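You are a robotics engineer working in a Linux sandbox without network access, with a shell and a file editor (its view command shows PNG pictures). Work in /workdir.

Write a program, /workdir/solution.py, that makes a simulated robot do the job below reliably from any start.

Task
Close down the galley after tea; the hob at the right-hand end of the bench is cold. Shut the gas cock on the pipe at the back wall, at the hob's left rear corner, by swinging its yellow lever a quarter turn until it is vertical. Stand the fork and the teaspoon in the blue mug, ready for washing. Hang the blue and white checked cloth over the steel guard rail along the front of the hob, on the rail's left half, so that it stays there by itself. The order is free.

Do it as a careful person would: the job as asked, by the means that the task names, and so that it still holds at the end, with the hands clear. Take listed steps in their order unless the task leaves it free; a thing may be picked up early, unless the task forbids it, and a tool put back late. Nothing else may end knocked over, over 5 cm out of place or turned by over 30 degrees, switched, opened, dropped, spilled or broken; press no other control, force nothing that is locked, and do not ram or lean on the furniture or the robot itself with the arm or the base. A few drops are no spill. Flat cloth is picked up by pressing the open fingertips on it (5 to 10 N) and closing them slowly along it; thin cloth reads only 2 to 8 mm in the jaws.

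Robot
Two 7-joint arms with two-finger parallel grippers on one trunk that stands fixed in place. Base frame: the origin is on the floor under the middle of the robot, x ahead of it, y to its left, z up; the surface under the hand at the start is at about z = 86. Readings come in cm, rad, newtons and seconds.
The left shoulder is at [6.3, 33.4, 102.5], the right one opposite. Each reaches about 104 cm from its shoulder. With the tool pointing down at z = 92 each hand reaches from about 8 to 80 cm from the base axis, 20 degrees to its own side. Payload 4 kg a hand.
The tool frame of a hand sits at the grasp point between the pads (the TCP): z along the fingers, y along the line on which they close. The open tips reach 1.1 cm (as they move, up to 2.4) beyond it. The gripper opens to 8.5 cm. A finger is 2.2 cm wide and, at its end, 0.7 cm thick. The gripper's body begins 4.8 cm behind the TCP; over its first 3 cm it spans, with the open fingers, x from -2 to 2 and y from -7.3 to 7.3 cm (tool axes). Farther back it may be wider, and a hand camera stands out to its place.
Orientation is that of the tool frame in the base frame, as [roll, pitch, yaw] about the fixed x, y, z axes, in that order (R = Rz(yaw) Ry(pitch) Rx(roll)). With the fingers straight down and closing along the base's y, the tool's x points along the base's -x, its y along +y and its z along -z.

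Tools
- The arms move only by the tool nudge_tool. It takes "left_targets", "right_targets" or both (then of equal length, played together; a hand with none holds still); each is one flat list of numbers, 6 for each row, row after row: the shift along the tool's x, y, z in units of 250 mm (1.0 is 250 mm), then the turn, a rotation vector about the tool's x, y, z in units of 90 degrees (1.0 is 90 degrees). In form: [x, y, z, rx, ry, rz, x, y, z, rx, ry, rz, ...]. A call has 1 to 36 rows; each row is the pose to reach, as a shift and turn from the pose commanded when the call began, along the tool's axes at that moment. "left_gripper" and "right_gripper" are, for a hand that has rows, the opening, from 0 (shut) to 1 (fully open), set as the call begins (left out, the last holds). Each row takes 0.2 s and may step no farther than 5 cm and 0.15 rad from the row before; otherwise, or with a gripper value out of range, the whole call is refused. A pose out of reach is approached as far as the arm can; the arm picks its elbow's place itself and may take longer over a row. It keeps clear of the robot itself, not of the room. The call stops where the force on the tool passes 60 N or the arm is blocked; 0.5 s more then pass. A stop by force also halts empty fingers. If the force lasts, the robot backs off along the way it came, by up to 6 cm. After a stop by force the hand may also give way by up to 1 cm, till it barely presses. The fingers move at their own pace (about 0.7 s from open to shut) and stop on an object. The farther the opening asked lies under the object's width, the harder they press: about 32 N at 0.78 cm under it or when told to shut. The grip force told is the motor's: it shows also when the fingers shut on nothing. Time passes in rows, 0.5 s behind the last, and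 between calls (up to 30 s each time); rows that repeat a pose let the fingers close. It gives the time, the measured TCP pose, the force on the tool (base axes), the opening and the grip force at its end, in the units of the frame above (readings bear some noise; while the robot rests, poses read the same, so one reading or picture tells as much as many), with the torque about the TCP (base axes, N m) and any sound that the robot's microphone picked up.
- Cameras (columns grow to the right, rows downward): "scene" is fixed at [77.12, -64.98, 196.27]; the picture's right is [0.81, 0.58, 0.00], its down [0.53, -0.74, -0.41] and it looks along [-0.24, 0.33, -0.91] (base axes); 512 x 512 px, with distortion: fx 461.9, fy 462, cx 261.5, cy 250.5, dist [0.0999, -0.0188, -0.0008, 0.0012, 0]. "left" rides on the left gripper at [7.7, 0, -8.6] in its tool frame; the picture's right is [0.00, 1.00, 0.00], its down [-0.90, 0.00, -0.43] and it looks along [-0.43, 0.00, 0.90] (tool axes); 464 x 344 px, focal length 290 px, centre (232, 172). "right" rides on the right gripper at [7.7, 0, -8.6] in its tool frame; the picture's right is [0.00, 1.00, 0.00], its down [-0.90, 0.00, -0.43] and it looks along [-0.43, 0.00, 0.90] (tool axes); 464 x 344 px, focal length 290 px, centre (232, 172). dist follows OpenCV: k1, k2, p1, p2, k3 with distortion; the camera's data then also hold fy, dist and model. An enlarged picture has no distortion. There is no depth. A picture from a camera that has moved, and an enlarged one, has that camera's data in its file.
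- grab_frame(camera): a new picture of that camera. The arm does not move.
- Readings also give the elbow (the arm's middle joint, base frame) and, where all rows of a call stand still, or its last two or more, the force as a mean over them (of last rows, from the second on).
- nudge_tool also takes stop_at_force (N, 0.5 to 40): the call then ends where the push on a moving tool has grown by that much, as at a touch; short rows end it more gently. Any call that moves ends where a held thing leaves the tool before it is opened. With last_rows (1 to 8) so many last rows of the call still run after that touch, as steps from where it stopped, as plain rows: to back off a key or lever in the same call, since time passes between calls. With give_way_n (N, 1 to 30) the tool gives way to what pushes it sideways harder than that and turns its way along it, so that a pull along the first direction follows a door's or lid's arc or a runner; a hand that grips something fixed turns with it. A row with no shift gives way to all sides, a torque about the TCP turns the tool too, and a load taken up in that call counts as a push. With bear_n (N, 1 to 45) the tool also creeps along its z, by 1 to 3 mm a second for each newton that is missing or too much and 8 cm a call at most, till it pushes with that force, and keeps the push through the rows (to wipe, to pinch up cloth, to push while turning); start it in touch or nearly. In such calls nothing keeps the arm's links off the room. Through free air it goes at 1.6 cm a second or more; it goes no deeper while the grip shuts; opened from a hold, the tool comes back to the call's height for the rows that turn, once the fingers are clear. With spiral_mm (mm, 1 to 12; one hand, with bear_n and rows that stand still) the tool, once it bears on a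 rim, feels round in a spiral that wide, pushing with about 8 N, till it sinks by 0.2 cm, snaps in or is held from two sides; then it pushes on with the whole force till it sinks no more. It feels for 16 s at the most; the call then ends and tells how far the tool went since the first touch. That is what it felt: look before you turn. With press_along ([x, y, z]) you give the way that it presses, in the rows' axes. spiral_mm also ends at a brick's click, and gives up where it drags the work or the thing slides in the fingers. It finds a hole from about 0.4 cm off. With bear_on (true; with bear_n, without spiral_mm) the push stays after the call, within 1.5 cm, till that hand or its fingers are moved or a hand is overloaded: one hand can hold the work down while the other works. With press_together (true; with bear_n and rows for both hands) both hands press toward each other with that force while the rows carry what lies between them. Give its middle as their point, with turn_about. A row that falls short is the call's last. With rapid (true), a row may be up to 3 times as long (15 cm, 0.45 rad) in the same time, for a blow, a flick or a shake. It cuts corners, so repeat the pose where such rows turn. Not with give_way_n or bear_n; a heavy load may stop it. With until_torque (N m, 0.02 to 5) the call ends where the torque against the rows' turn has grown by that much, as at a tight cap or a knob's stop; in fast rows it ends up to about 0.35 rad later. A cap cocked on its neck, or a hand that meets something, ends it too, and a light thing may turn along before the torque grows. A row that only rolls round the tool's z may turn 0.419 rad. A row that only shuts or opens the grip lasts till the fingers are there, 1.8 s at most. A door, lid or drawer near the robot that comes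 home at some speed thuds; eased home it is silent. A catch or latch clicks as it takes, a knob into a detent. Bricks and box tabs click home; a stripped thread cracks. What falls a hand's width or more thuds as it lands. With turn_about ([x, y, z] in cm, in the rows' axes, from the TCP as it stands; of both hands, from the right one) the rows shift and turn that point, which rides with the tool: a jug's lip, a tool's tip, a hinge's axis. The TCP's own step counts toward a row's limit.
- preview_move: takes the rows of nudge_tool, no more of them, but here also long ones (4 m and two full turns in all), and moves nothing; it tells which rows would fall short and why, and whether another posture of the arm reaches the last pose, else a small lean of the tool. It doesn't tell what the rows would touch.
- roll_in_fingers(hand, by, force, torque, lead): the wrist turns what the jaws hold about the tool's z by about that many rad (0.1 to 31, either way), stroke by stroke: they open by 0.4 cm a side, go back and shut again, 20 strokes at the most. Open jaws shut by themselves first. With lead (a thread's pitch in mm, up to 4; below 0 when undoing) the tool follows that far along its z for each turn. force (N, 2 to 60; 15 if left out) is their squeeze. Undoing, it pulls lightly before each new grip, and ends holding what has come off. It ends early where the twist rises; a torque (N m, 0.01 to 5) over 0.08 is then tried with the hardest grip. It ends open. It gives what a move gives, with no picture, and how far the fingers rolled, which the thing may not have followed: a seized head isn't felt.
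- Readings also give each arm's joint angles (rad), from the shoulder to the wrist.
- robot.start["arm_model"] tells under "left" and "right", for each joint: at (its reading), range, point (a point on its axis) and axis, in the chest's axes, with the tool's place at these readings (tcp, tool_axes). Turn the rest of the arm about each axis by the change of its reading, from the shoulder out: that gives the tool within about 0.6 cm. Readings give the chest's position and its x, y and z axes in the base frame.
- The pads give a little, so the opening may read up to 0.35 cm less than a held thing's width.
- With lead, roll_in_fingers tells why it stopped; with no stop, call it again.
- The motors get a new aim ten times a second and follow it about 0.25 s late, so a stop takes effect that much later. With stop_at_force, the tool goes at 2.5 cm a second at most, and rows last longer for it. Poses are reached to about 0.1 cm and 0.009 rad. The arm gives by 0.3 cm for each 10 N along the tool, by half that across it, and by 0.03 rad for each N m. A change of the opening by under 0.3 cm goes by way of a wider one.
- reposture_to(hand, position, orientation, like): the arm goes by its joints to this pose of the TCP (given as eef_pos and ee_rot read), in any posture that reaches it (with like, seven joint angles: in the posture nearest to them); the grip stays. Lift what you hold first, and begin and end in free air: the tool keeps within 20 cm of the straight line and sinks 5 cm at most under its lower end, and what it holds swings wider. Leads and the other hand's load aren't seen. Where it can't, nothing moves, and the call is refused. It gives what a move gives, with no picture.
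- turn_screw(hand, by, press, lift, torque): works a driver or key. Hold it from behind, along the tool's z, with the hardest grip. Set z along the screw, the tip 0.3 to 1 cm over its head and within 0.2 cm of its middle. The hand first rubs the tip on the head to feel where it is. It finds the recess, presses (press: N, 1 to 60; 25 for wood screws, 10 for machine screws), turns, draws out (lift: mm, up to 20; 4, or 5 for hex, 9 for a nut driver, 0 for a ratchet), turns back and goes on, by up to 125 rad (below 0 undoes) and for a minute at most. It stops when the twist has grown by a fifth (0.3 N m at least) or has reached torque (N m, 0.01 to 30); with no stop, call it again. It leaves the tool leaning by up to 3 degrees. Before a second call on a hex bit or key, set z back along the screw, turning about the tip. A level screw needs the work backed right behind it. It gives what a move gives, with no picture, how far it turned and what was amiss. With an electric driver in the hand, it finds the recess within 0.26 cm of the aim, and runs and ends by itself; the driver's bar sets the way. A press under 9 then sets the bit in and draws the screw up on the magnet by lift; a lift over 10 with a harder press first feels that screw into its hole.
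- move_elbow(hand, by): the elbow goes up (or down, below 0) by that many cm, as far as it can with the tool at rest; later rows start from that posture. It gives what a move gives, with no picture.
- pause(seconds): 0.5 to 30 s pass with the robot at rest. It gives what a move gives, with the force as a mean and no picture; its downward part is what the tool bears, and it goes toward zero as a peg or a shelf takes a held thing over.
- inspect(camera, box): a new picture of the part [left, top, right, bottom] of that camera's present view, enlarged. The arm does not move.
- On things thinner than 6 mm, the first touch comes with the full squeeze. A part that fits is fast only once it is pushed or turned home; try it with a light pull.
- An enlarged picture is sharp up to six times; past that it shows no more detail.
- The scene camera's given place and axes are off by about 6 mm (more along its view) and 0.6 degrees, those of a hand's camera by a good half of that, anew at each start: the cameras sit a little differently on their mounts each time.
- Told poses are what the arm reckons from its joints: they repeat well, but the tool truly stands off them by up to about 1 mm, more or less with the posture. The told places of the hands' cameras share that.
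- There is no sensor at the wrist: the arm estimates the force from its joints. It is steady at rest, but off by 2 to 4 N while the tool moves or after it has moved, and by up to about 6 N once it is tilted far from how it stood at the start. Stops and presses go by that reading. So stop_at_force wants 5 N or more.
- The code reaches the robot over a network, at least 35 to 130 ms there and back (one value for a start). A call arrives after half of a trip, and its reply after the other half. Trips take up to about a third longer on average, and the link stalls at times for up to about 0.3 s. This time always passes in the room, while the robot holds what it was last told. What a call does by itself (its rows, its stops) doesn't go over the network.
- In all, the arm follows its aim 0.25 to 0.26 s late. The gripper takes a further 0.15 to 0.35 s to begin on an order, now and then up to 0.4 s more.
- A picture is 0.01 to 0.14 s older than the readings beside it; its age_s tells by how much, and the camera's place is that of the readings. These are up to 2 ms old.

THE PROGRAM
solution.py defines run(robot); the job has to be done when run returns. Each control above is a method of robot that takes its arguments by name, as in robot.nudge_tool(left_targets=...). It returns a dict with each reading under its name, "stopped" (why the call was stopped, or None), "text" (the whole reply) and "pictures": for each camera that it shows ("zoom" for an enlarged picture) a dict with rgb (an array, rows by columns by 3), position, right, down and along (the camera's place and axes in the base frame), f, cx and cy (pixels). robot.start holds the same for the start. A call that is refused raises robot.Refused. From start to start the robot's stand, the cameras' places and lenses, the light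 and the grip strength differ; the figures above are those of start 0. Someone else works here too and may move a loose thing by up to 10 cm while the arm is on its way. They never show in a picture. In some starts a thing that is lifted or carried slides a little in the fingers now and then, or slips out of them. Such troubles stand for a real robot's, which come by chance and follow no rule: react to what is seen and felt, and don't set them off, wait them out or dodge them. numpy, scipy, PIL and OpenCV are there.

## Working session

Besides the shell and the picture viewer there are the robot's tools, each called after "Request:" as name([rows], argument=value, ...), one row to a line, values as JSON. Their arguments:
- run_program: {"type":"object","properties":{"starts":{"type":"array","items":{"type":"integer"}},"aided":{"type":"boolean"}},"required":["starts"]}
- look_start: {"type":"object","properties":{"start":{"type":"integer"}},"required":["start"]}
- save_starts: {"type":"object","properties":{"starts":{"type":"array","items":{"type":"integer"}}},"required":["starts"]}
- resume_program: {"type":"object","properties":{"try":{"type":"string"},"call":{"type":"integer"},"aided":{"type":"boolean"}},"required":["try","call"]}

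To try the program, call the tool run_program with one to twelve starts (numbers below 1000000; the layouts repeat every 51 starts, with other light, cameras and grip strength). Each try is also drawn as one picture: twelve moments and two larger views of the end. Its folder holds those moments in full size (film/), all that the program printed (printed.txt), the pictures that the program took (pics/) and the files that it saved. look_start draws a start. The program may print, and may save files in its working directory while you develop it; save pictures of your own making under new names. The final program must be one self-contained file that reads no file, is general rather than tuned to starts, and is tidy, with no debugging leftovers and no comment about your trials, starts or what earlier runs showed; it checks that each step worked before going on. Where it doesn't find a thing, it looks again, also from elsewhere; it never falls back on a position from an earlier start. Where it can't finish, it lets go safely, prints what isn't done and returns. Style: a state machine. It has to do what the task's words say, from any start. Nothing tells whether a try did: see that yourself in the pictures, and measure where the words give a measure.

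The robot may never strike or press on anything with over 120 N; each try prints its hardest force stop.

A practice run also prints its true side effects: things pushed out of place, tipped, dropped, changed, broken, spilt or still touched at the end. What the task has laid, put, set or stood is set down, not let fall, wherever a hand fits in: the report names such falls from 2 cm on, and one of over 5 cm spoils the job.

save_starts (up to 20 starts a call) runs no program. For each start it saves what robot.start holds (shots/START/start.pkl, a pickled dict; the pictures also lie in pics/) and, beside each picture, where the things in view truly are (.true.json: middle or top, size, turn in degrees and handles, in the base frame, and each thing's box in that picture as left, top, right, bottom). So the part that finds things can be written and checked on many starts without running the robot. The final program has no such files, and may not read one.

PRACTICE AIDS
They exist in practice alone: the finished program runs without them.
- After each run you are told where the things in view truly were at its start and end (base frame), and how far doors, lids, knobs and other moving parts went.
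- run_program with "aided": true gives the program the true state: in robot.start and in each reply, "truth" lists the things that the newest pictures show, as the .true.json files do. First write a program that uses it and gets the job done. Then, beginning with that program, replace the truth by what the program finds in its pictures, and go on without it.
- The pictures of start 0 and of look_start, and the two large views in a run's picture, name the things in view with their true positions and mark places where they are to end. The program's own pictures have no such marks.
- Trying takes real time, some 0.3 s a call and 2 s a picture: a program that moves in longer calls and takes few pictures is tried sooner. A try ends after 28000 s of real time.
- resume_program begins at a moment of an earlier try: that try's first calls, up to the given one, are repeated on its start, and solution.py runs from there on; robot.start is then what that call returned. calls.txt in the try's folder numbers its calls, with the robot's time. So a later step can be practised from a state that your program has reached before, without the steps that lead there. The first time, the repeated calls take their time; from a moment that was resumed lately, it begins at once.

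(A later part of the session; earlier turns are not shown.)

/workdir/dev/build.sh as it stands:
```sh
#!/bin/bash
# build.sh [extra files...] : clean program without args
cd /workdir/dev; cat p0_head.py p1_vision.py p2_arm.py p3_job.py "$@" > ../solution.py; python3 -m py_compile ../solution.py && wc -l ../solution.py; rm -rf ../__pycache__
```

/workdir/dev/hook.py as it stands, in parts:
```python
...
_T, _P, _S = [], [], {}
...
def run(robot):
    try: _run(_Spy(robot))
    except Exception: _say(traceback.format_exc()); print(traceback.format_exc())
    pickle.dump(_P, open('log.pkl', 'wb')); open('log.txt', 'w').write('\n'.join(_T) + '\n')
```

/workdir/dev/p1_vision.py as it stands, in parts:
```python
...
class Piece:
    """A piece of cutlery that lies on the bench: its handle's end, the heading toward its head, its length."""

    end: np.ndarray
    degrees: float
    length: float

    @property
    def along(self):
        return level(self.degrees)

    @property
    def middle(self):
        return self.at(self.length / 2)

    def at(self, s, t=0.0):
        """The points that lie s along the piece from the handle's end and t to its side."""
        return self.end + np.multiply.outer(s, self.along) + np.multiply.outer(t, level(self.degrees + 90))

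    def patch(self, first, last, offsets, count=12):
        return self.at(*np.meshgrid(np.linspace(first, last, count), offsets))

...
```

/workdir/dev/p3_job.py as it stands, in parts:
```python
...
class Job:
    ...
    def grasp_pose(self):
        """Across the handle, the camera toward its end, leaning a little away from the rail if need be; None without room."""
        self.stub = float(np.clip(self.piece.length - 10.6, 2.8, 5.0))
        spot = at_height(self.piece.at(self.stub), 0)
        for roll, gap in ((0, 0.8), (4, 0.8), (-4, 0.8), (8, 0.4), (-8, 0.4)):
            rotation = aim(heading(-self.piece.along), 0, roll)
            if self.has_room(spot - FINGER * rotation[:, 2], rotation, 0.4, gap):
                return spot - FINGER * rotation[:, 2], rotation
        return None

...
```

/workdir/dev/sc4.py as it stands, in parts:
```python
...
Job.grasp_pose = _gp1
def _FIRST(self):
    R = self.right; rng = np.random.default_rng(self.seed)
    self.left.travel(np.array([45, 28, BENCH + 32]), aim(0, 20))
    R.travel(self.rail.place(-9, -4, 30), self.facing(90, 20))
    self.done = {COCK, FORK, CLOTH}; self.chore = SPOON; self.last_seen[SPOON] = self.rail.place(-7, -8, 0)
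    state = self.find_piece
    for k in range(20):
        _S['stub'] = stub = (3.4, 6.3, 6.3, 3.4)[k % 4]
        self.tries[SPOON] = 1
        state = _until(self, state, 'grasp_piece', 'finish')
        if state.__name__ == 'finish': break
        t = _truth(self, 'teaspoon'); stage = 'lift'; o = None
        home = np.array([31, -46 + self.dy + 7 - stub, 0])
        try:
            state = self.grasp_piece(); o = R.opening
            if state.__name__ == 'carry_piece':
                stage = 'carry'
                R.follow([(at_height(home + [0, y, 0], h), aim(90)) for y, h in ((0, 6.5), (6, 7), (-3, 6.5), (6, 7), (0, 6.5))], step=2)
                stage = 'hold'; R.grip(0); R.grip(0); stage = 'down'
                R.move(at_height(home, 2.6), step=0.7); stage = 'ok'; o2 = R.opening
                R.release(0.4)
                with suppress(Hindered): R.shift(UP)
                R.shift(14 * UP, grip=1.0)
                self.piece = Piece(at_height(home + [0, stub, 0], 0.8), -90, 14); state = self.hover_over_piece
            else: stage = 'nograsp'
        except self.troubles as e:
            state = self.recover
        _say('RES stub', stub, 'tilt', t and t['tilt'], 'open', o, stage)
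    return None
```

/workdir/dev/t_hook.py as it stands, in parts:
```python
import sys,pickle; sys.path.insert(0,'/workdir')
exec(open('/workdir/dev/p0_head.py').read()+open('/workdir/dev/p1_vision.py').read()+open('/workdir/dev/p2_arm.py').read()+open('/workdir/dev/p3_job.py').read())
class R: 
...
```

Request:
run_program(starts=[29,0,12,7], aided=true)

```text
start 29: the program ran to its end; ended at 36 s after 8 calls; force stops 0; side effects: none; picture: runs/021_start29/film.png
truly, at the start (base frame, cm): gas cock middle [94.4, -39.8, 105.0], turned to 90.0 degrees (shut 0.0, open 90.0); fork middle [63.0, -15.0, 87.1], turned -90.0 degrees; mug blue top [84.0, -19.0, 86.4], turned -90.0 degrees; teaspoon middle [31.0, -40.0, 86.7], turned -90.0 degrees; dish cloth middle [40.0, -12.9, 86.2], its own corners [[28.4, -0.9, 86.3], [28.2, -24.6, 86.1], [51.9, -24.3, 86.1], [51.9, -2.0, 86.1]], 97% lying open; cereal bowl middle [62.0, 8.5, 89.4], turned -90.0 degrees; kitchen scale tare button middle [54.4, 26.5, 87.9], slid to -0.0 (shut 0.0, open 0.2)
truly, at the end (base frame, cm): gas cock middle [94.4, -39.8, 105.0], turned to 90.0 degrees (shut 0.0, open 90.0); fork middle [63.0, -15.0, 87.1], turned -90.0 degrees; mug blue top [84.0, -19.0, 86.4], turned -90.0 degrees; teaspoon middle [31.0, -40.0, 86.7], turned -90.0 degrees; dish cloth middle [40.0, -12.9, 86.2], its own corners [[28.4, -0.9, 86.3], [28.2, -24.6, 86.1], [51.9, -24.3, 86.1], [51.9, -2.0, 86.1]], 97% lying open; kitchen scale tare button middle [54.4, 26.5, 87.9], slid to -0.0 (shut 0.0, open 0.2); cereal bowl middle [62.0, 8.5, 89.4], turned -90.0 degrees; kitchen scale middle [63.0, 32.0, 86.9], turned -90.0 degrees; lid middle [94.0, 21.5, 107.0], turned -90.0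 degrees; flask cup middle [94.0, 12.0, 109.2], turned -90.0 degrees; funnel middle [81.5, 12.0, 92.2], turned -90.0 degrees; spray bottle trigger middle [91.7, 4.4, 108.5], turned to -0.0 degrees (shut 0.0, open 20.0); measuring jug middle [43.0, 43.5, 93.2], turned -90.0 degrees; plastic cup middle [80.0, 43.5, 91.0], turned -90.0 degrees; water bottle middle [94.0, 21.5, 96.6], turned -90.0 degrees; vacuum flask middle [94.0, 12.0, 98.6], turned -90.0 degrees
truly, parts that move: gas cock turns from 0 (shut) to 90 (open) degrees: 90 at the start, 90 to 90 on the way, 90 at the end; kitchen scale tare button slides from 0 (shut) to 2 (open) mm: -0 at the start, -0 to -0 on the way, -0 at the end; spray bottle trigger turns from 0 (shut) to 20 (open) degrees: -0 at the start, -0 to -0 on the way, -0 at the end
Traceback (most recent call last):
  File "solution.py", line 1333, in run
    try: _run(_Spy(robot))
         ~~~~^^^^^^^^^^^^^
  File "solution.py", line 1279, in run
    Job(robot).work()
    ~~~~~~~~~~~~~~~^^
  File "solution.py", line 795, in work
    state = state()
  File "solution.py", line 1351, in <lambda>
    self.survey = lambda: _FIRST(self)
                          ~~~~~~^^^^^^
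  File "solution.py", line 1377, in _FIRST
    state = _until(self, state, 'grasp_piece', 'finish')
  File "solution.py", line 1355, in _until
    try: state = state()
                 ~~~~~^^
  File "solution.py", line 1305, in g
    r = f(self, *a, **k)
  File "solution.py", line 1046, in hover_over_piece
    return self.grasp_piece if self.grasp_pose() else self.draw_piece
                               ~~~~~~~~~~~~~~~^^
  File "solution.py", line 1365, in _gp1
    return _gp(self)
  File "solution.py", line 1033, in grasp_pose
    if self.has_room(spot - FINGER * rotation[:, 2], rotation, 0.4, gap):
       ~~~~~~~~~~~~~^^^^^^^^^^^^^^^^^^^^^^^^^^^^^^^^^^^^^^^^^^^^^^^^^^^^
  File "solution.py", line 810, in has_room
    return least > 1.05 + gap and self.right.reaches(position, rotation)
                                  ~~~~~~~~~~~~~~~~~~^^^^^^^^^^^^^^^^^^^^
  File "solution.py", line 690, in reaches
    tcp, *_ = self.kinematics.forward(self.kinematics.posture(position, rotation, self.wrist))
                                      ~~~~~~~~~~~~~~~~~~~~~~~^^^^^^^^^^^^^^^^^^^^^^^^^^^^^^^^
  File "solution.py", line 675, in posture
    angles = np.clip(angles + step * min(1, 0.3 / (np.abs(step).max() + 1e-9)), *(self.limits + [0.03, -0.03]).T)
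  File "solution.py", line 1364, in <lambda>
    np.clip = lambda v, a, b: v if (a, b) == (2.8, 5.0) else np_clip(v, a, b)
                                   ^^^^^^^^^^^^^^^^^^^^
ValueError: The truth value of an array with more than one element is ambiguous. Use a.any() or a.all()

start 0: the program ran to its end; ended at 37 s after 8 calls; force stops 0; side effects: none; picture: runs/021_start0/film.png
truly, at the start (base frame, cm): gas cock middle [94.4, -44.7, 105.0], turned to 90.0 degrees (shut 0.0, open 90.0); fork middle [63.0, -20.0, 87.1], turned -90.0 degrees; mug blue top [84.0, -24.0, 86.4], turned -90.0 degrees; teaspoon middle [31.0, -45.0, 86.7], turned -90.0 degrees; dish cloth middle [40.0, -17.9, 86.2], its own corners [[28.4, -5.9, 86.3], [28.2, -29.6, 86.1], [51.9, -29.3, 86.1], [51.9, -7.0, 86.1]], 97% lying open; cereal bowl middle [62.0, 3.5, 89.4], turned -90.0 degrees; kitchen scale tare button middle [54.4, 21.5, 87.9], slid to -0.0 (shut 0.0, open 0.2)
truly, at the end (base frame, cm): gas cock middle [94.4, -44.7, 105.0], turned to 90.0 degrees (shut 0.0, open 90.0); fork middle [63.0, -20.0, 87.1], turned -90.0 degrees; mug blue top [84.0, -24.0, 86.4], turned -90.0 degrees; teaspoon middle [31.0, -45.0, 86.7], turned -90.0 degrees; dish cloth middle [40.0, -17.9, 86.2], its own corners [[28.4, -5.9, 86.3], [28.2, -29.6, 86.1], [51.9, -29.3, 86.1], [51.9, -7.0, 86.1]], 97% lying open; kitchen scale tare button middle [54.4, 21.5, 87.9], slid to -0.0 (shut 0.0, open 0.2); cereal bowl middle [62.0, 3.5, 89.4], turned -90.0 degrees; kitchen scale middle [63.0, 27.0, 86.9], turned -90.0 degrees; flask cup middle [94.0, 7.0, 109.2], turned -90.0 degrees; funnel middle [81.5, 7.0, 92.2], turned -90.0 degrees; spray bottle trigger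 middle [91.7, -0.6, 108.5], turned to -0.0 degrees (shut 0.0, open 20.0); measuring jug middle [43.0, 38.5, 93.2], turned -90.0 degrees; plastic cup middle [80.0, 38.5, 91.0], turned -90.0 degrees; water bottle middle [94.0, 16.5, 96.6], turned -90.0 degrees; vacuum flask middle [94.0, 7.0, 98.6], turned -90.0 degrees; milk pan middle [52.5, -73.2, 95.7], turned -180.0 degrees
truly, parts that move: gas cock turns from 0 (shut) to 90 (open) degrees: 90 at the start, 90 to 90 on the way, 90 at the end; kitchen scale tare button slides from 0 (shut) to 2 (open) mm: -0 at the start, -0 to -0 on the way, -0 at the end; spray bottle trigger turns from 0 (shut) to 20 (open) degrees: -0 at the start, -0 to -0 on the way, -0 at the end
Traceback (most recent call last):
  File "solution.py", line 1333, in run
    try: _run(_Spy(robot))
         ~~~~^^^^^^^^^^^^^
  File "solution.py", line 1279, in run
    Job(robot).work()
    ~~~~~~~~~~~~~~~^^
  File "solution.py", line 795, in work
    state = state()
  File "solution.py", line 1351, in <lambda>
    self.survey = lambda: _FIRST(self)
                          ~~~~~~^^^^^^
  File "solution.py", line 1377, in _FIRST
    state = _until(self, state, 'grasp_piece', 'finish')
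  File "solution.py", line 1355, in _until
    try: state = state()
                 ~~~~~^^
  File "solution.py", line 1305, in g
    r = f(self, *a, **k)
  File "solution.py", line 1046, in hover_over_piece
    return self.grasp_piece if self.grasp_pose() else self.draw_piece
                               ~~~~~~~~~~~~~~~^^
  File "solution.py", line 1365, in _gp1
    return _gp(self)
  File "solution.py", line 1033, in grasp_pose
    if self.has_room(spot - FINGER * rotation[:, 2], rotation, 0.4, gap):
       ~~~~~~~~~~~~~^^^^^^^^^^^^^^^^^^^^^^^^^^^^^^^^^^^^^^^^^^^^^^^^^^^^
  File "solution.py", line 810, in has_room
    return least > 1.05 + gap and self.right.reaches(position, rotation)
                                  ~~~~~~~~~~~~~~~~~~^^^^^^^^^^^^^^^^^^^^
  File "solution.py", line 690, in reaches
    tcp, *_ = self.kinematics.forward(self.kinematics.posture(position, rotation, self.wrist))
                                      ~~~~~~~~~~~~~~~~~~~~~~~^^^^^^^^^^^^^^^^^^^^^^^^^^^^^^^^
  File "solution.py", line 675, in posture
    angles = np.clip(angles + step * min(1, 0.3 / (np.abs(step).max() + 1e-9)), *(self.limits + [0.03, -0.03]).T)
  File "solution.py", line 1364, in <lambda>
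    np.clip = lambda v, a, b: v if (a, b) == (2.8, 5.0) else np_clip(v, a, b)
                                   ^^^^^^^^^^^^^^^^^^^^
ValueError: The truth value of an array with more than one element is ambiguous. Use a.any() or a.all()

start 12: the program ran to its end; ended at 37 s after 8 calls; force stops 0; side effects: none; picture: runs/021_start12/film.png
truly, at the start (base frame, cm): gas cock middle [94.4, -44.8, 105.0], turned to 90.0 degrees (shut 0.0, open 90.0); fork middle [63.0, -20.0, 87.1], turned -90.0 degrees; mug blue top [84.0, -24.0, 86.4], turned -90.0 degrees; teaspoon middle [31.0, -45.0, 86.7], turned -90.0 degrees; dish cloth middle [40.0, -17.9, 86.2], its own corners [[28.4, -5.9, 86.3], [28.2, -29.6, 86.1], [51.9, -29.3, 86.1], [51.9, -7.0, 86.1]], 97% lying open; cereal bowl middle [62.0, 3.5, 89.4], turned -90.0 degrees
truly, at the end (base frame, cm): gas cock middle [94.4, -44.8, 105.0], turned to 90.0 degrees (shut 0.0, open 90.0); fork middle [63.0, -20.0, 87.1], turned -90.0 degrees; mug blue top [84.0, -24.0, 86.4], turned -90.0 degrees; teaspoon middle [31.0, -45.0, 86.7], turned -90.0 degrees; dish cloth middle [40.0, -17.9, 86.2], its own corners [[28.4, -5.9, 86.3], [28.2, -29.6, 86.1], [51.9, -29.3, 86.1], [51.9, -7.0, 86.1]], 97% lying open; kitchen scale tare button middle [54.4, 21.5, 87.9], slid to -0.0 (shut 0.0, open 0.2); cereal bowl middle [62.0, 3.5, 89.4], turned -90.0 degrees; kitchen scale middle [63.0, 27.0, 86.9], turned -90.0 degrees; lid middle [94.0, 16.5, 107.0], turned -90.0 degrees; flask cup middle [94.0, 7.0, 109.2], turned -90.0 degrees; funnel middle [81.5, 7.0, 92.2], turned -90.0 degrees; spray bottle trigger middle [91.7, -0.6, 108.5], turned to -0.0 degrees (shut 0.0, open 20.0);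 measuring jug middle [43.0, 38.5, 93.2], turned -90.0 degrees; plastic cup middle [80.0, 38.5, 91.0], turned -90.0 degrees; water bottle middle [94.0, 16.5, 96.6], turned -90.0 degrees; vacuum flask middle [94.0, 7.0, 98.6], turned -90.0 degrees
truly, parts that move: gas cock turns from 0 (shut) to 90 (open) degrees: 90 at the start, 90 to 90 on the way, 90 at the end; kitchen scale tare button slides from 0 (shut) to 2 (open) mm: -0 at the start, -0 to -0 on the way, -0 at the end; spray bottle trigger turns from 0 (shut) to 20 (open) degrees: -0 at the start, -0 to -0 on the way, -0 at the end
Traceback (most recent call last):
  File "solution.py", line 1333, in run
    try: _run(_Spy(robot))
         ~~~~^^^^^^^^^^^^^
  File "solution.py", line 1279, in run
    Job(robot).work()
    ~~~~~~~~~~~~~~~^^
  File "solution.py", line 795, in work
    state = state()
  File "solution.py", line 1351, in <lambda>
    self.survey = lambda: _FIRST(self)
                          ~~~~~~^^^^^^
  File "solution.py", line 1377, in _FIRST
    state = _until(self, state, 'grasp_piece', 'finish')
  File "solution.py", line 1355, in _until
    try: state = state()
                 ~~~~~^^
  File "solution.py", line 1305, in g
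    r = f(self, *a, **k)
  File "solution.py", line 1046, in hover_over_piece
    return self.grasp_piece if self.grasp_pose() else self.draw_piece
                               ~~~~~~~~~~~~~~~^^
  File "solution.py", line 1365, in _gp1
    return _gp(self)
  File "solution.py", line 1033, in grasp_pose
    if self.has_room(spot - FINGER * rotation[:, 2], rotation, 0.4, gap):
       ~~~~~~~~~~~~~^^^^^^^^^^^^^^^^^^^^^^^^^^^^^^^^^^^^^^^^^^^^^^^^^^^^
  File "solution.py", line 810, in has_room
    return least > 1.05 + gap and self.right.reaches(position, rotation)
                                  ~~~~~~~~~~~~~~~~~~^^^^^^^^^^^^^^^^^^^^
  File "solution.py", line 690, in reaches
    tcp, *_ = self.kinematics.forward(self.kinematics.posture(position, rotation, self.wrist))
                                      ~~~~~~~~~~~~~~~~~~~~~~~^^^^^^^^^^^^^^^^^^^^^^^^^^^^^^^^
  File "solution.py", line 675, in posture
    angles = np.clip(angles + step * min(1, 0.3 / (np.abs(step).max() + 1e-9)), *(self.limits + [0.03, -0.03]).T)
  File "solution.py", line 1364, in <lambda>
    np.clip = lambda v, a, b: v if (a, b) == (2.8, 5.0) else np_clip(v, a, b)
                                   ^^^^^^^^^^^^^^^^^^^^
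ValueError: The truth value of an array with more than one element is ambiguous. Use a.any() or a.all()

start 7: the program ran to its end; ended at 35 s after 8 calls; force stops 0; side effects: none; picture: runs/021_start7/film.png
truly, at the start (base frame, cm): gas cock middle [94.4, -34.8, 105.0], turned to 90.0 degrees (shut 0.0, open 90.0); fork middle [63.0, -10.0, 87.1], turned -90.0 degrees; mug blue top [84.0, -14.0, 86.4], turned -90.0 degrees; teaspoon middle [31.0, -35.0, 86.7], turned -90.0 degrees; dish cloth middle [40.0, -7.9, 86.2], its own corners [[28.4, 4.1, 86.3], [28.2, -19.6, 86.1], [51.9, -19.3, 86.1], [51.9, 3.0, 86.1]], 97% lying open; cereal bowl middle [62.0, 13.5, 89.4], turned -90.0 degrees
truly, at the end (base frame, cm): gas cock middle [94.4, -34.8, 105.0], turned to 90.0 degrees (shut 0.0, open 90.0); fork middle [63.0, -10.0, 87.1], turned -90.0 degrees; mug blue top [84.0, -14.0, 86.4], turned -90.0 degrees; teaspoon middle [31.0, -35.0, 86.7], turned -90.0 degrees; dish cloth middle [40.0, -7.9, 86.2], its own corners [[28.4, 4.1, 86.3], [28.2, -19.6, 86.1], [51.9, -19.3, 86.1], [51.9, 3.0, 86.1]], 97% lying open; kitchen scale tare button middle [54.4, 31.5, 87.9], slid to -0.0 (shut 0.0, open 0.2); cereal bowl middle [62.0, 13.5, 89.4], turned -90.0 degrees; kitchen scale middle [63.0, 37.0, 86.9], turned -90.0 degrees; lid middle [94.0, 26.5, 107.0], turned -90.0 degrees; flask cup middle [94.0, 17.0, 109.2], turned -90.0 degrees; funnel middle [81.5, 17.0, 92.2], turned -90.0 degrees; spray bottle trigger middle [91.7, 9.4, 108.5], turned to -0.0 degrees (shut 0.0, open 20.0); measuring jug middle [43.0, 48.5, 93.2], turned -90.0 degrees; plastic cup middle [80.0, 48.5, 91.0], turned -90.0 degrees; water bottle middle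 [94.0, 26.5, 96.6], turned -90.0 degrees; vacuum flask middle [94.0, 17.0, 98.6], turned -90.0 degrees
truly, parts that move: gas cock turns from 0 (shut) to 90 (open) degrees: 90 at the start, 90 to 90 on the way, 90 at the end; kitchen scale tare button slides from 0 (shut) to 2 (open) mm: -0 at the start, -0 to -0 on the way, -0 at the end; spray bottle trigger turns from 0 (shut) to 20 (open) degrees: -0 at the start, -0 to -0 on the way, -0 at the end
Traceback (most recent call last):
  File "solution.py", line 1333, in run
    try: _run(_Spy(robot))
         ~~~~^^^^^^^^^^^^^
  File "solution.py", line 1279, in run
    Job(robot).work()
    ~~~~~~~~~~~~~~~^^
  File "solution.py", line 795, in work
    state = state()
  File "solution.py", line 1351, in <lambda>
    self.survey = lambda: _FIRST(self)
                          ~~~~~~^^^^^^
  File "solution.py", line 1377, in _FIRST
    state = _until(self, state, 'grasp_piece', 'finish')
  File "solution.py", line 1355, in _until
    try: state = state()
                 ~~~~~^^
  File "solution.py", line 1305, in g
    r = f(self, *a, **k)
  File "solution.py", line 1046, in hover_over_piece
    return self.grasp_piece if self.grasp_pose() else self.draw_piece
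                               ~~~~~~~~~~~~~~~^^
  File "solution.py", line 1365, in _gp1
    return _gp(self)
  File "solution.py", line 1033, in grasp_pose
    if self.has_room(spot - FINGER * rotation[:, 2], rotation, 0.4, gap):
       ~~~~~~~~~~~~~^^^^^^^^^^^^^^^^^^^^^^^^^^^^^^^^^^^^^^^^^^^^^^^^^^^^
  File "solution.py", line 810, in has_room
    return least > 1.05 + gap and self.right.reaches(position, rotation)
                                  ~~~~~~~~~~~~~~~~~~^^^^^^^^^^^^^^^^^^^^
  File "solution.py", line 690, in reaches
    tcp, *_ = self.kinematics.forward(self.kinematics.posture(position, rotation, self.wrist))
                                      ~~~~~~~~~~~~~~~~~~~~~~~^^^^^^^^^^^^^^^^^^^^^^^^^^^^^^^^
  File "solution.py", line 675, in posture
    angles = np.clip(angles + step * min(1, 0.3 / (np.abs(step).max() + 1e-9)), *(self.limits + [0.03, -0.03]).T)
  File "solution.py", line 1364, in <lambda>
    np.clip = lambda v, a, b: v if (a, b) == (2.8, 5.0) else np_clip(v, a, b)
                                   ^^^^^^^^^^^^^^^^^^^^
ValueError: The truth value of an array with more than one element is ambiguous. Use a.any() or a.all()
```

```bash
cd /workdir; for r in runs/021*; do echo $r; grep -h "RES\|Error" $r/log.txt | sed 's/RES stub //; s/tilt /t/; s/open //' | tr '\n' ';'; echo; done
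```

```text
runs/021_start0
ValueError: The truth value of an array with more than one element is ambiguous. Use a.any() or a.all();
runs/021_start12
ValueError: The truth value of an array with more than one element is ambiguous. Use a.any() or a.all();
runs/021_start29
ValueError: The truth value of an array with more than one element is ambiguous. Use a.any() or a.all();
runs/021_start7
ValueError: The truth value of an array with more than one element is ambiguous. Use a.any() or a.all();
```

```bash
cd /workdir; python3 - <<'EOF'
p='dev/p1_vision.py'; s=open(p).read()
s=s.replace('''    def at(self, s, t=0.0):
        """The points that lie s along''','''    @property
    def stub(self):
        """How far from the handle's end the piece is gripped."""
        return float(np.clip(self.length - 10.6, 2.8, 5.0))

    def at(self, s, t=0.0):
        """The points that lie s along''')
open(p,'w').write(s)
p='dev/p3_job.py'; s=open(p).read()
s=s.replace("self.stub = float(np.clip(self.piece.length - 10.6, 2.8, 5.0))","self.stub = self.piece.stub")
open(p,'w').write(s)
s=open('dev/sc4.py').read()
s="Piece.stub = property(lambda self: _S['stub'])\n"+s[s.index('def _FIRST'):]
open('dev/sc4.py','w').write(s)
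s=open('dev/hook.py').read()
s=s.replace("print(traceback.format_exc())","print(traceback.format_exc()[-300:])")
open('dev/hook.py','w').write(s)
EOF
dev/build.sh hook.py sc_base.py sc4.py
```

```text
1393 ../solution.py
```

Request:
run_program(starts=[29,0,12], aided=true)

```text
start 29: the program ran to its end; ended at 632 s after 390 calls; force stops 0; side effects: none; picture: runs/022_start29/film.png
truly, at the start (base frame, cm): gas cock middle [94.4, -39.8, 105.0], turned to 90.0 degrees (shut 0.0, open 90.0); fork middle [63.0, -15.0, 87.1], turned -90.0 degrees; mug blue top [84.0, -19.0, 86.4], turned -90.0 degrees; teaspoon middle [31.0, -40.0, 86.7], turned -90.0 degrees; dish cloth middle [40.0, -12.9, 86.2], its own corners [[28.4, -0.9, 86.3], [28.2, -24.6, 86.1], [51.9, -24.3, 86.1], [51.9, -2.0, 86.1]], 97% lying open; cereal bowl middle [62.0, 8.5, 89.4], turned -90.0 degrees; kitchen scale tare button middle [54.4, 26.5, 87.9], slid to -0.0 (shut 0.0, open 0.2)
truly, at the end (base frame, cm): gas cock middle [94.4, -39.8, 105.0], turned to 90.0 degrees (shut 0.0, open 90.0); fork middle [63.0, -15.0, 87.1], turned -90.0 degrees; mug blue top [84.0, -19.0, 86.4], turned -90.0 degrees; teaspoon middle [30.9, -40.8, 86.7], turned -91.0 degrees; dish cloth middle [40.0, -12.9, 86.2], its own corners [[28.4, -0.9, 86.3], [28.2, -24.6, 86.1], [51.9, -24.3, 86.1], [51.9, -2.0, 86.1]], 97% lying open; kitchen scale tare button middle [54.4, 26.5, 87.9], slid to -0.0 (shut 0.0, open 0.2); cereal bowl middle [62.0, 8.5, 89.4], turned -90.0 degrees; kitchen scale middle [63.0, 32.0, 86.9], turned -90.0 degrees; lid middle [94.0, 21.5, 107.0], turned -90.0 degrees; flask cup middle [94.0, 12.0, 109.2], turned -90.0 degrees; funnel middle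 [81.5, 12.0, 92.2], turned -90.0 degrees; spray bottle trigger middle [91.7, 4.4, 108.5], turned to -0.0 degrees (shut 0.0, open 20.0); measuring jug middle [43.0, 43.5, 93.2], turned -90.0 degrees; plastic cup middle [80.0, 43.5, 91.0], turned -90.0 degrees; water bottle middle [94.0, 21.5, 96.6], turned -90.0 degrees; vacuum flask middle [94.0, 12.0, 98.6], turned -90.0 degrees
truly, parts that move: gas cock turns from 0 (shut) to 90 (open) degrees: 90 at the start, 90 to 90 on the way, 90 at the end; kitchen scale tare button slides from 0 (shut) to 2 (open) mm: -0 at the start, -0 to -0 on the way, -0 at the end; spray bottle trigger turns from 0 (shut) to 20 (open) degrees: -0 at the start, -0 to -0 on the way, -0 at the end

start 0: the program ran to its end; ended at 648 s after 403 calls; force stops 0; side effects: none; picture: runs/022_start0/film.png
truly, at the start (base frame, cm): gas cock middle [94.4, -44.7, 105.0], turned to 90.0 degrees (shut 0.0, open 90.0); fork middle [63.0, -20.0, 87.1], turned -90.0 degrees; mug blue top [84.0, -24.0, 86.4], turned -90.0 degrees; teaspoon middle [31.0, -45.0, 86.7], turned -90.0 degrees; dish cloth middle [40.0, -17.9, 86.2], its own corners [[28.4, -5.9, 86.3], [28.2, -29.6, 86.1], [51.9, -29.3, 86.1], [51.9, -7.0, 86.1]], 97% lying open; cereal bowl middle [62.0, 3.5, 89.4], turned -90.0 degrees; kitchen scale tare button middle [54.4, 21.5, 87.9], slid to -0.0 (shut 0.0, open 0.2)
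truly, at the end (base frame, cm): gas cock middle [94.4, -44.7, 105.0], turned to 90.0 degrees (shut 0.0, open 90.0); fork middle [63.0, -20.0, 87.1], turned -90.0 degrees; mug blue top [84.0, -24.0, 86.4], turned -90.0 degrees; teaspoon middle [30.8, -40.4, 86.8], turned -90.0 degrees; dish cloth middle [40.0, -17.9, 86.2], its own corners [[28.4, -5.9, 86.3], [28.2, -29.6, 86.1], [51.9, -29.3, 86.1], [51.9, -7.0, 86.1]], 97% lying open; kitchen scale tare button middle [54.4, 21.5, 87.9], slid to -0.0 (shut 0.0, open 0.2); cereal bowl middle [62.0, 3.5, 89.4], turned -90.0 degrees; kitchen scale middle [63.0, 27.0, 86.9], turned -90.0 degrees; flask cup middle [94.0, 7.0, 109.2], turned -90.0 degrees; funnel middle [81.5, 7.0, 92.2], turned -90.0 degrees; spray bottle trigger middle [91.7, -0.6, 108.5], turned to -0.0 degrees (shut 0.0, open 20.0); measuring jug middle [43.0, 38.5, 93.2], turned -90.0 degrees; plastic cup middle [80.0, 38.5, 91.0], turned -90.0 degrees; milk pan middle [52.5, -73.2, 95.7], turned -180.0 degrees; water bottle middle [94.0, 16.5, 96.6], turned -90.0 degrees; vacuum flask middle [94.0, 7.0, 98.6], turned -90.0 degrees
truly, parts that move: gas cock turns from 0 (shut) to 90 (open) degrees: 90 at the start, 90 to 90 on the way, 90 at the end; kitchen scale tare button slides from 0 (shut) to 2 (open) mm: -0 at the start, -0 to -0 on the way, -0 at the end; spray bottle trigger turns from 0 (shut) to 20 (open) degrees: -0 at the start, -0 to -0 on the way, -0 at the end

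start 12: the program ran to its end; ended at 609 s after 359 calls; force stops 0; side effects: none; picture: runs/022_start12/film.png
truly, at the start (base frame, cm): gas cock middle [94.4, -44.8, 105.0], turned to 90.0 degrees (shut 0.0, open 90.0); fork middle [63.0, -20.0, 87.1], turned -90.0 degrees; mug blue top [84.0, -24.0, 86.4], turned -90.0 degrees; teaspoon middle [31.0, -45.0, 86.7], turned -90.0 degrees; dish cloth middle [40.0, -17.9, 86.2], its own corners [[28.4, -5.9, 86.3], [28.2, -29.6, 86.1], [51.9, -29.3, 86.1], [51.9, -7.0, 86.1]], 97% lying open; cereal bowl middle [62.0, 3.5, 89.4], turned -90.0 degrees
truly, at the end (base frame, cm): gas cock middle [94.4, -44.8, 105.0], turned to 90.0 degrees (shut 0.0, open 90.0); fork middle [63.0, -20.0, 87.1], turned -90.0 degrees; mug blue top [84.0, -24.0, 86.4], turned -90.0 degrees; teaspoon middle [29.7, -43.9, 86.7], turned -38.0 degrees; dish cloth middle [40.0, -17.9, 86.2], its own corners [[28.4, -5.9, 86.3], [28.2, -29.6, 86.1], [51.9, -29.3, 86.1], [51.9, -7.0, 86.1]], 97% lying open; kitchen scale tare button middle [54.4, 21.5, 87.9], slid to -0.0 (shut 0.0, open 0.2); cereal bowl middle [62.0, 3.5, 89.4], turned -90.0 degrees; kitchen scale middle [63.0, 27.0, 86.9], turned -90.0 degrees; lid middle [94.0, 16.5, 107.0], turned -90.0 degrees; flask cup middle [94.0, 7.0, 109.2], turned -90.0 degrees; funnel middle [81.5, 7.0, 92.2], turned -90.0 degrees; spray bottle trigger middle [91.7, -0.6, 108.5], turned to -0.0 degrees (shut 0.0, open 20.0); measuring jug middle [43.0, 38.5, 93.2], turned -90.0 degrees; plastic cup middle [80.0, 38.5, 91.0], turned -90.0 degrees; water bottle middle [94.0, 16.5, 96.6], turned -90.0 degrees; vacuum flask middle [94.0, 7.0, 98.6], turned -90.0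 degrees
truly, parts that move: gas cock turns from 0 (shut) to 90 (open) degrees: 90 at the start, 90 to 90 on the way, 90 at the end; kitchen scale tare button slides from 0 (shut) to 2 (open) mm: -0 at the start, -0 to -0 on the way, -0 at the end; spray bottle trigger turns from 0 (shut) to 20 (open) degrees: -0 at the start, -0 to -0 on the way, -0 at the end
```

```bash
cd /workdir; for r in runs/022*; do echo $r; grep -h "RES\|Error" $r/log.txt | sed 's/RES stub //; s/tilt /t/; s/open //' | tr '\n' ';'; echo; done
```

```text
runs/022_start0
3.4 t0 None lift;6.3 t18 0.67 hold;6.3 t176 0.67 ok;3.4 t176 3.39 nograsp;3.4 t176 0.8 ok;6.3 t176 0.67 ok;6.3 t176 0.64 ok;3.4 t176 None lift;3.4 t176 0.8 ok;6.3 t176 0.67 ok;6.3 t176 None lift;3.4 t176 0.8 carry;3.4 t176 0.83 ok;6.3 t176 0.67 ok;6.3 t176 0.67 ok;3.4 t176 0.19 carry;3.4 t176 0.8 carry;6.3 t176 0.67 ok;6.3 t176 0.67 carry;3.4 t176 0.83 carry;
runs/022_start12
3.4 t0 3.35 nograsp;6.3 t0 0.68 hold;6.3 t0 0.68 ok;3.4 t5 0.88 ok;3.4 t5 0.84 ok;6.3 t18 0.68 ok;6.3 t18 None lift;3.4 t18 0.28 ok;3.4 t13 0.24 carry;6.3 t13 0.68 ok;6.3 t18 0.68 ok;3.4 t18 0.28 ok;3.4 t18 0.28 carry;6.3 t18 3.4 nograsp;6.3 t18 3.44 nograsp;3.4 t18 3.4 nograsp;3.4 t18 3.4 nograsp;6.3 t18 3.4 nograsp;6.3 t18 3.4 nograsp;3.4 t18 3.4 nograsp;
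runs/022_start29
3.4 t0 0.84 ok;6.3 t0 0.68 ok;6.3 t13 0.64 ok;3.4 t18 0.28 ok;3.4 t18 0.28 ok;6.3 t13 3.4 nograsp;6.3 t13 3.44 nograsp;3.4 t13 0.28 ok;3.4 t13 0.28 ok;6.3 t13 0.28 ok;6.3 t18 0.68 ok;3.4 t13 0.28 ok;3.4 t13 0.28 ok;6.3 t13 0.28 ok;6.3 t18 0.68 ok;3.4 t0 0.84 ok;3.4 t0 0.84 ok;6.3 t0 0.68 ok;6.3 t0 0.68 ok;3.4 t0 0.84 ok;
```

```bash
cd /workdir; ls; wc -l dev/p*.py
```

```text
dev
pics
runs
shots
solution.py
start0
    4 dev/p0_head.py
  603 dev/p1_vision.py
  158 dev/p2_arm.py
  519 dev/p3_job.py
 1284 total
```

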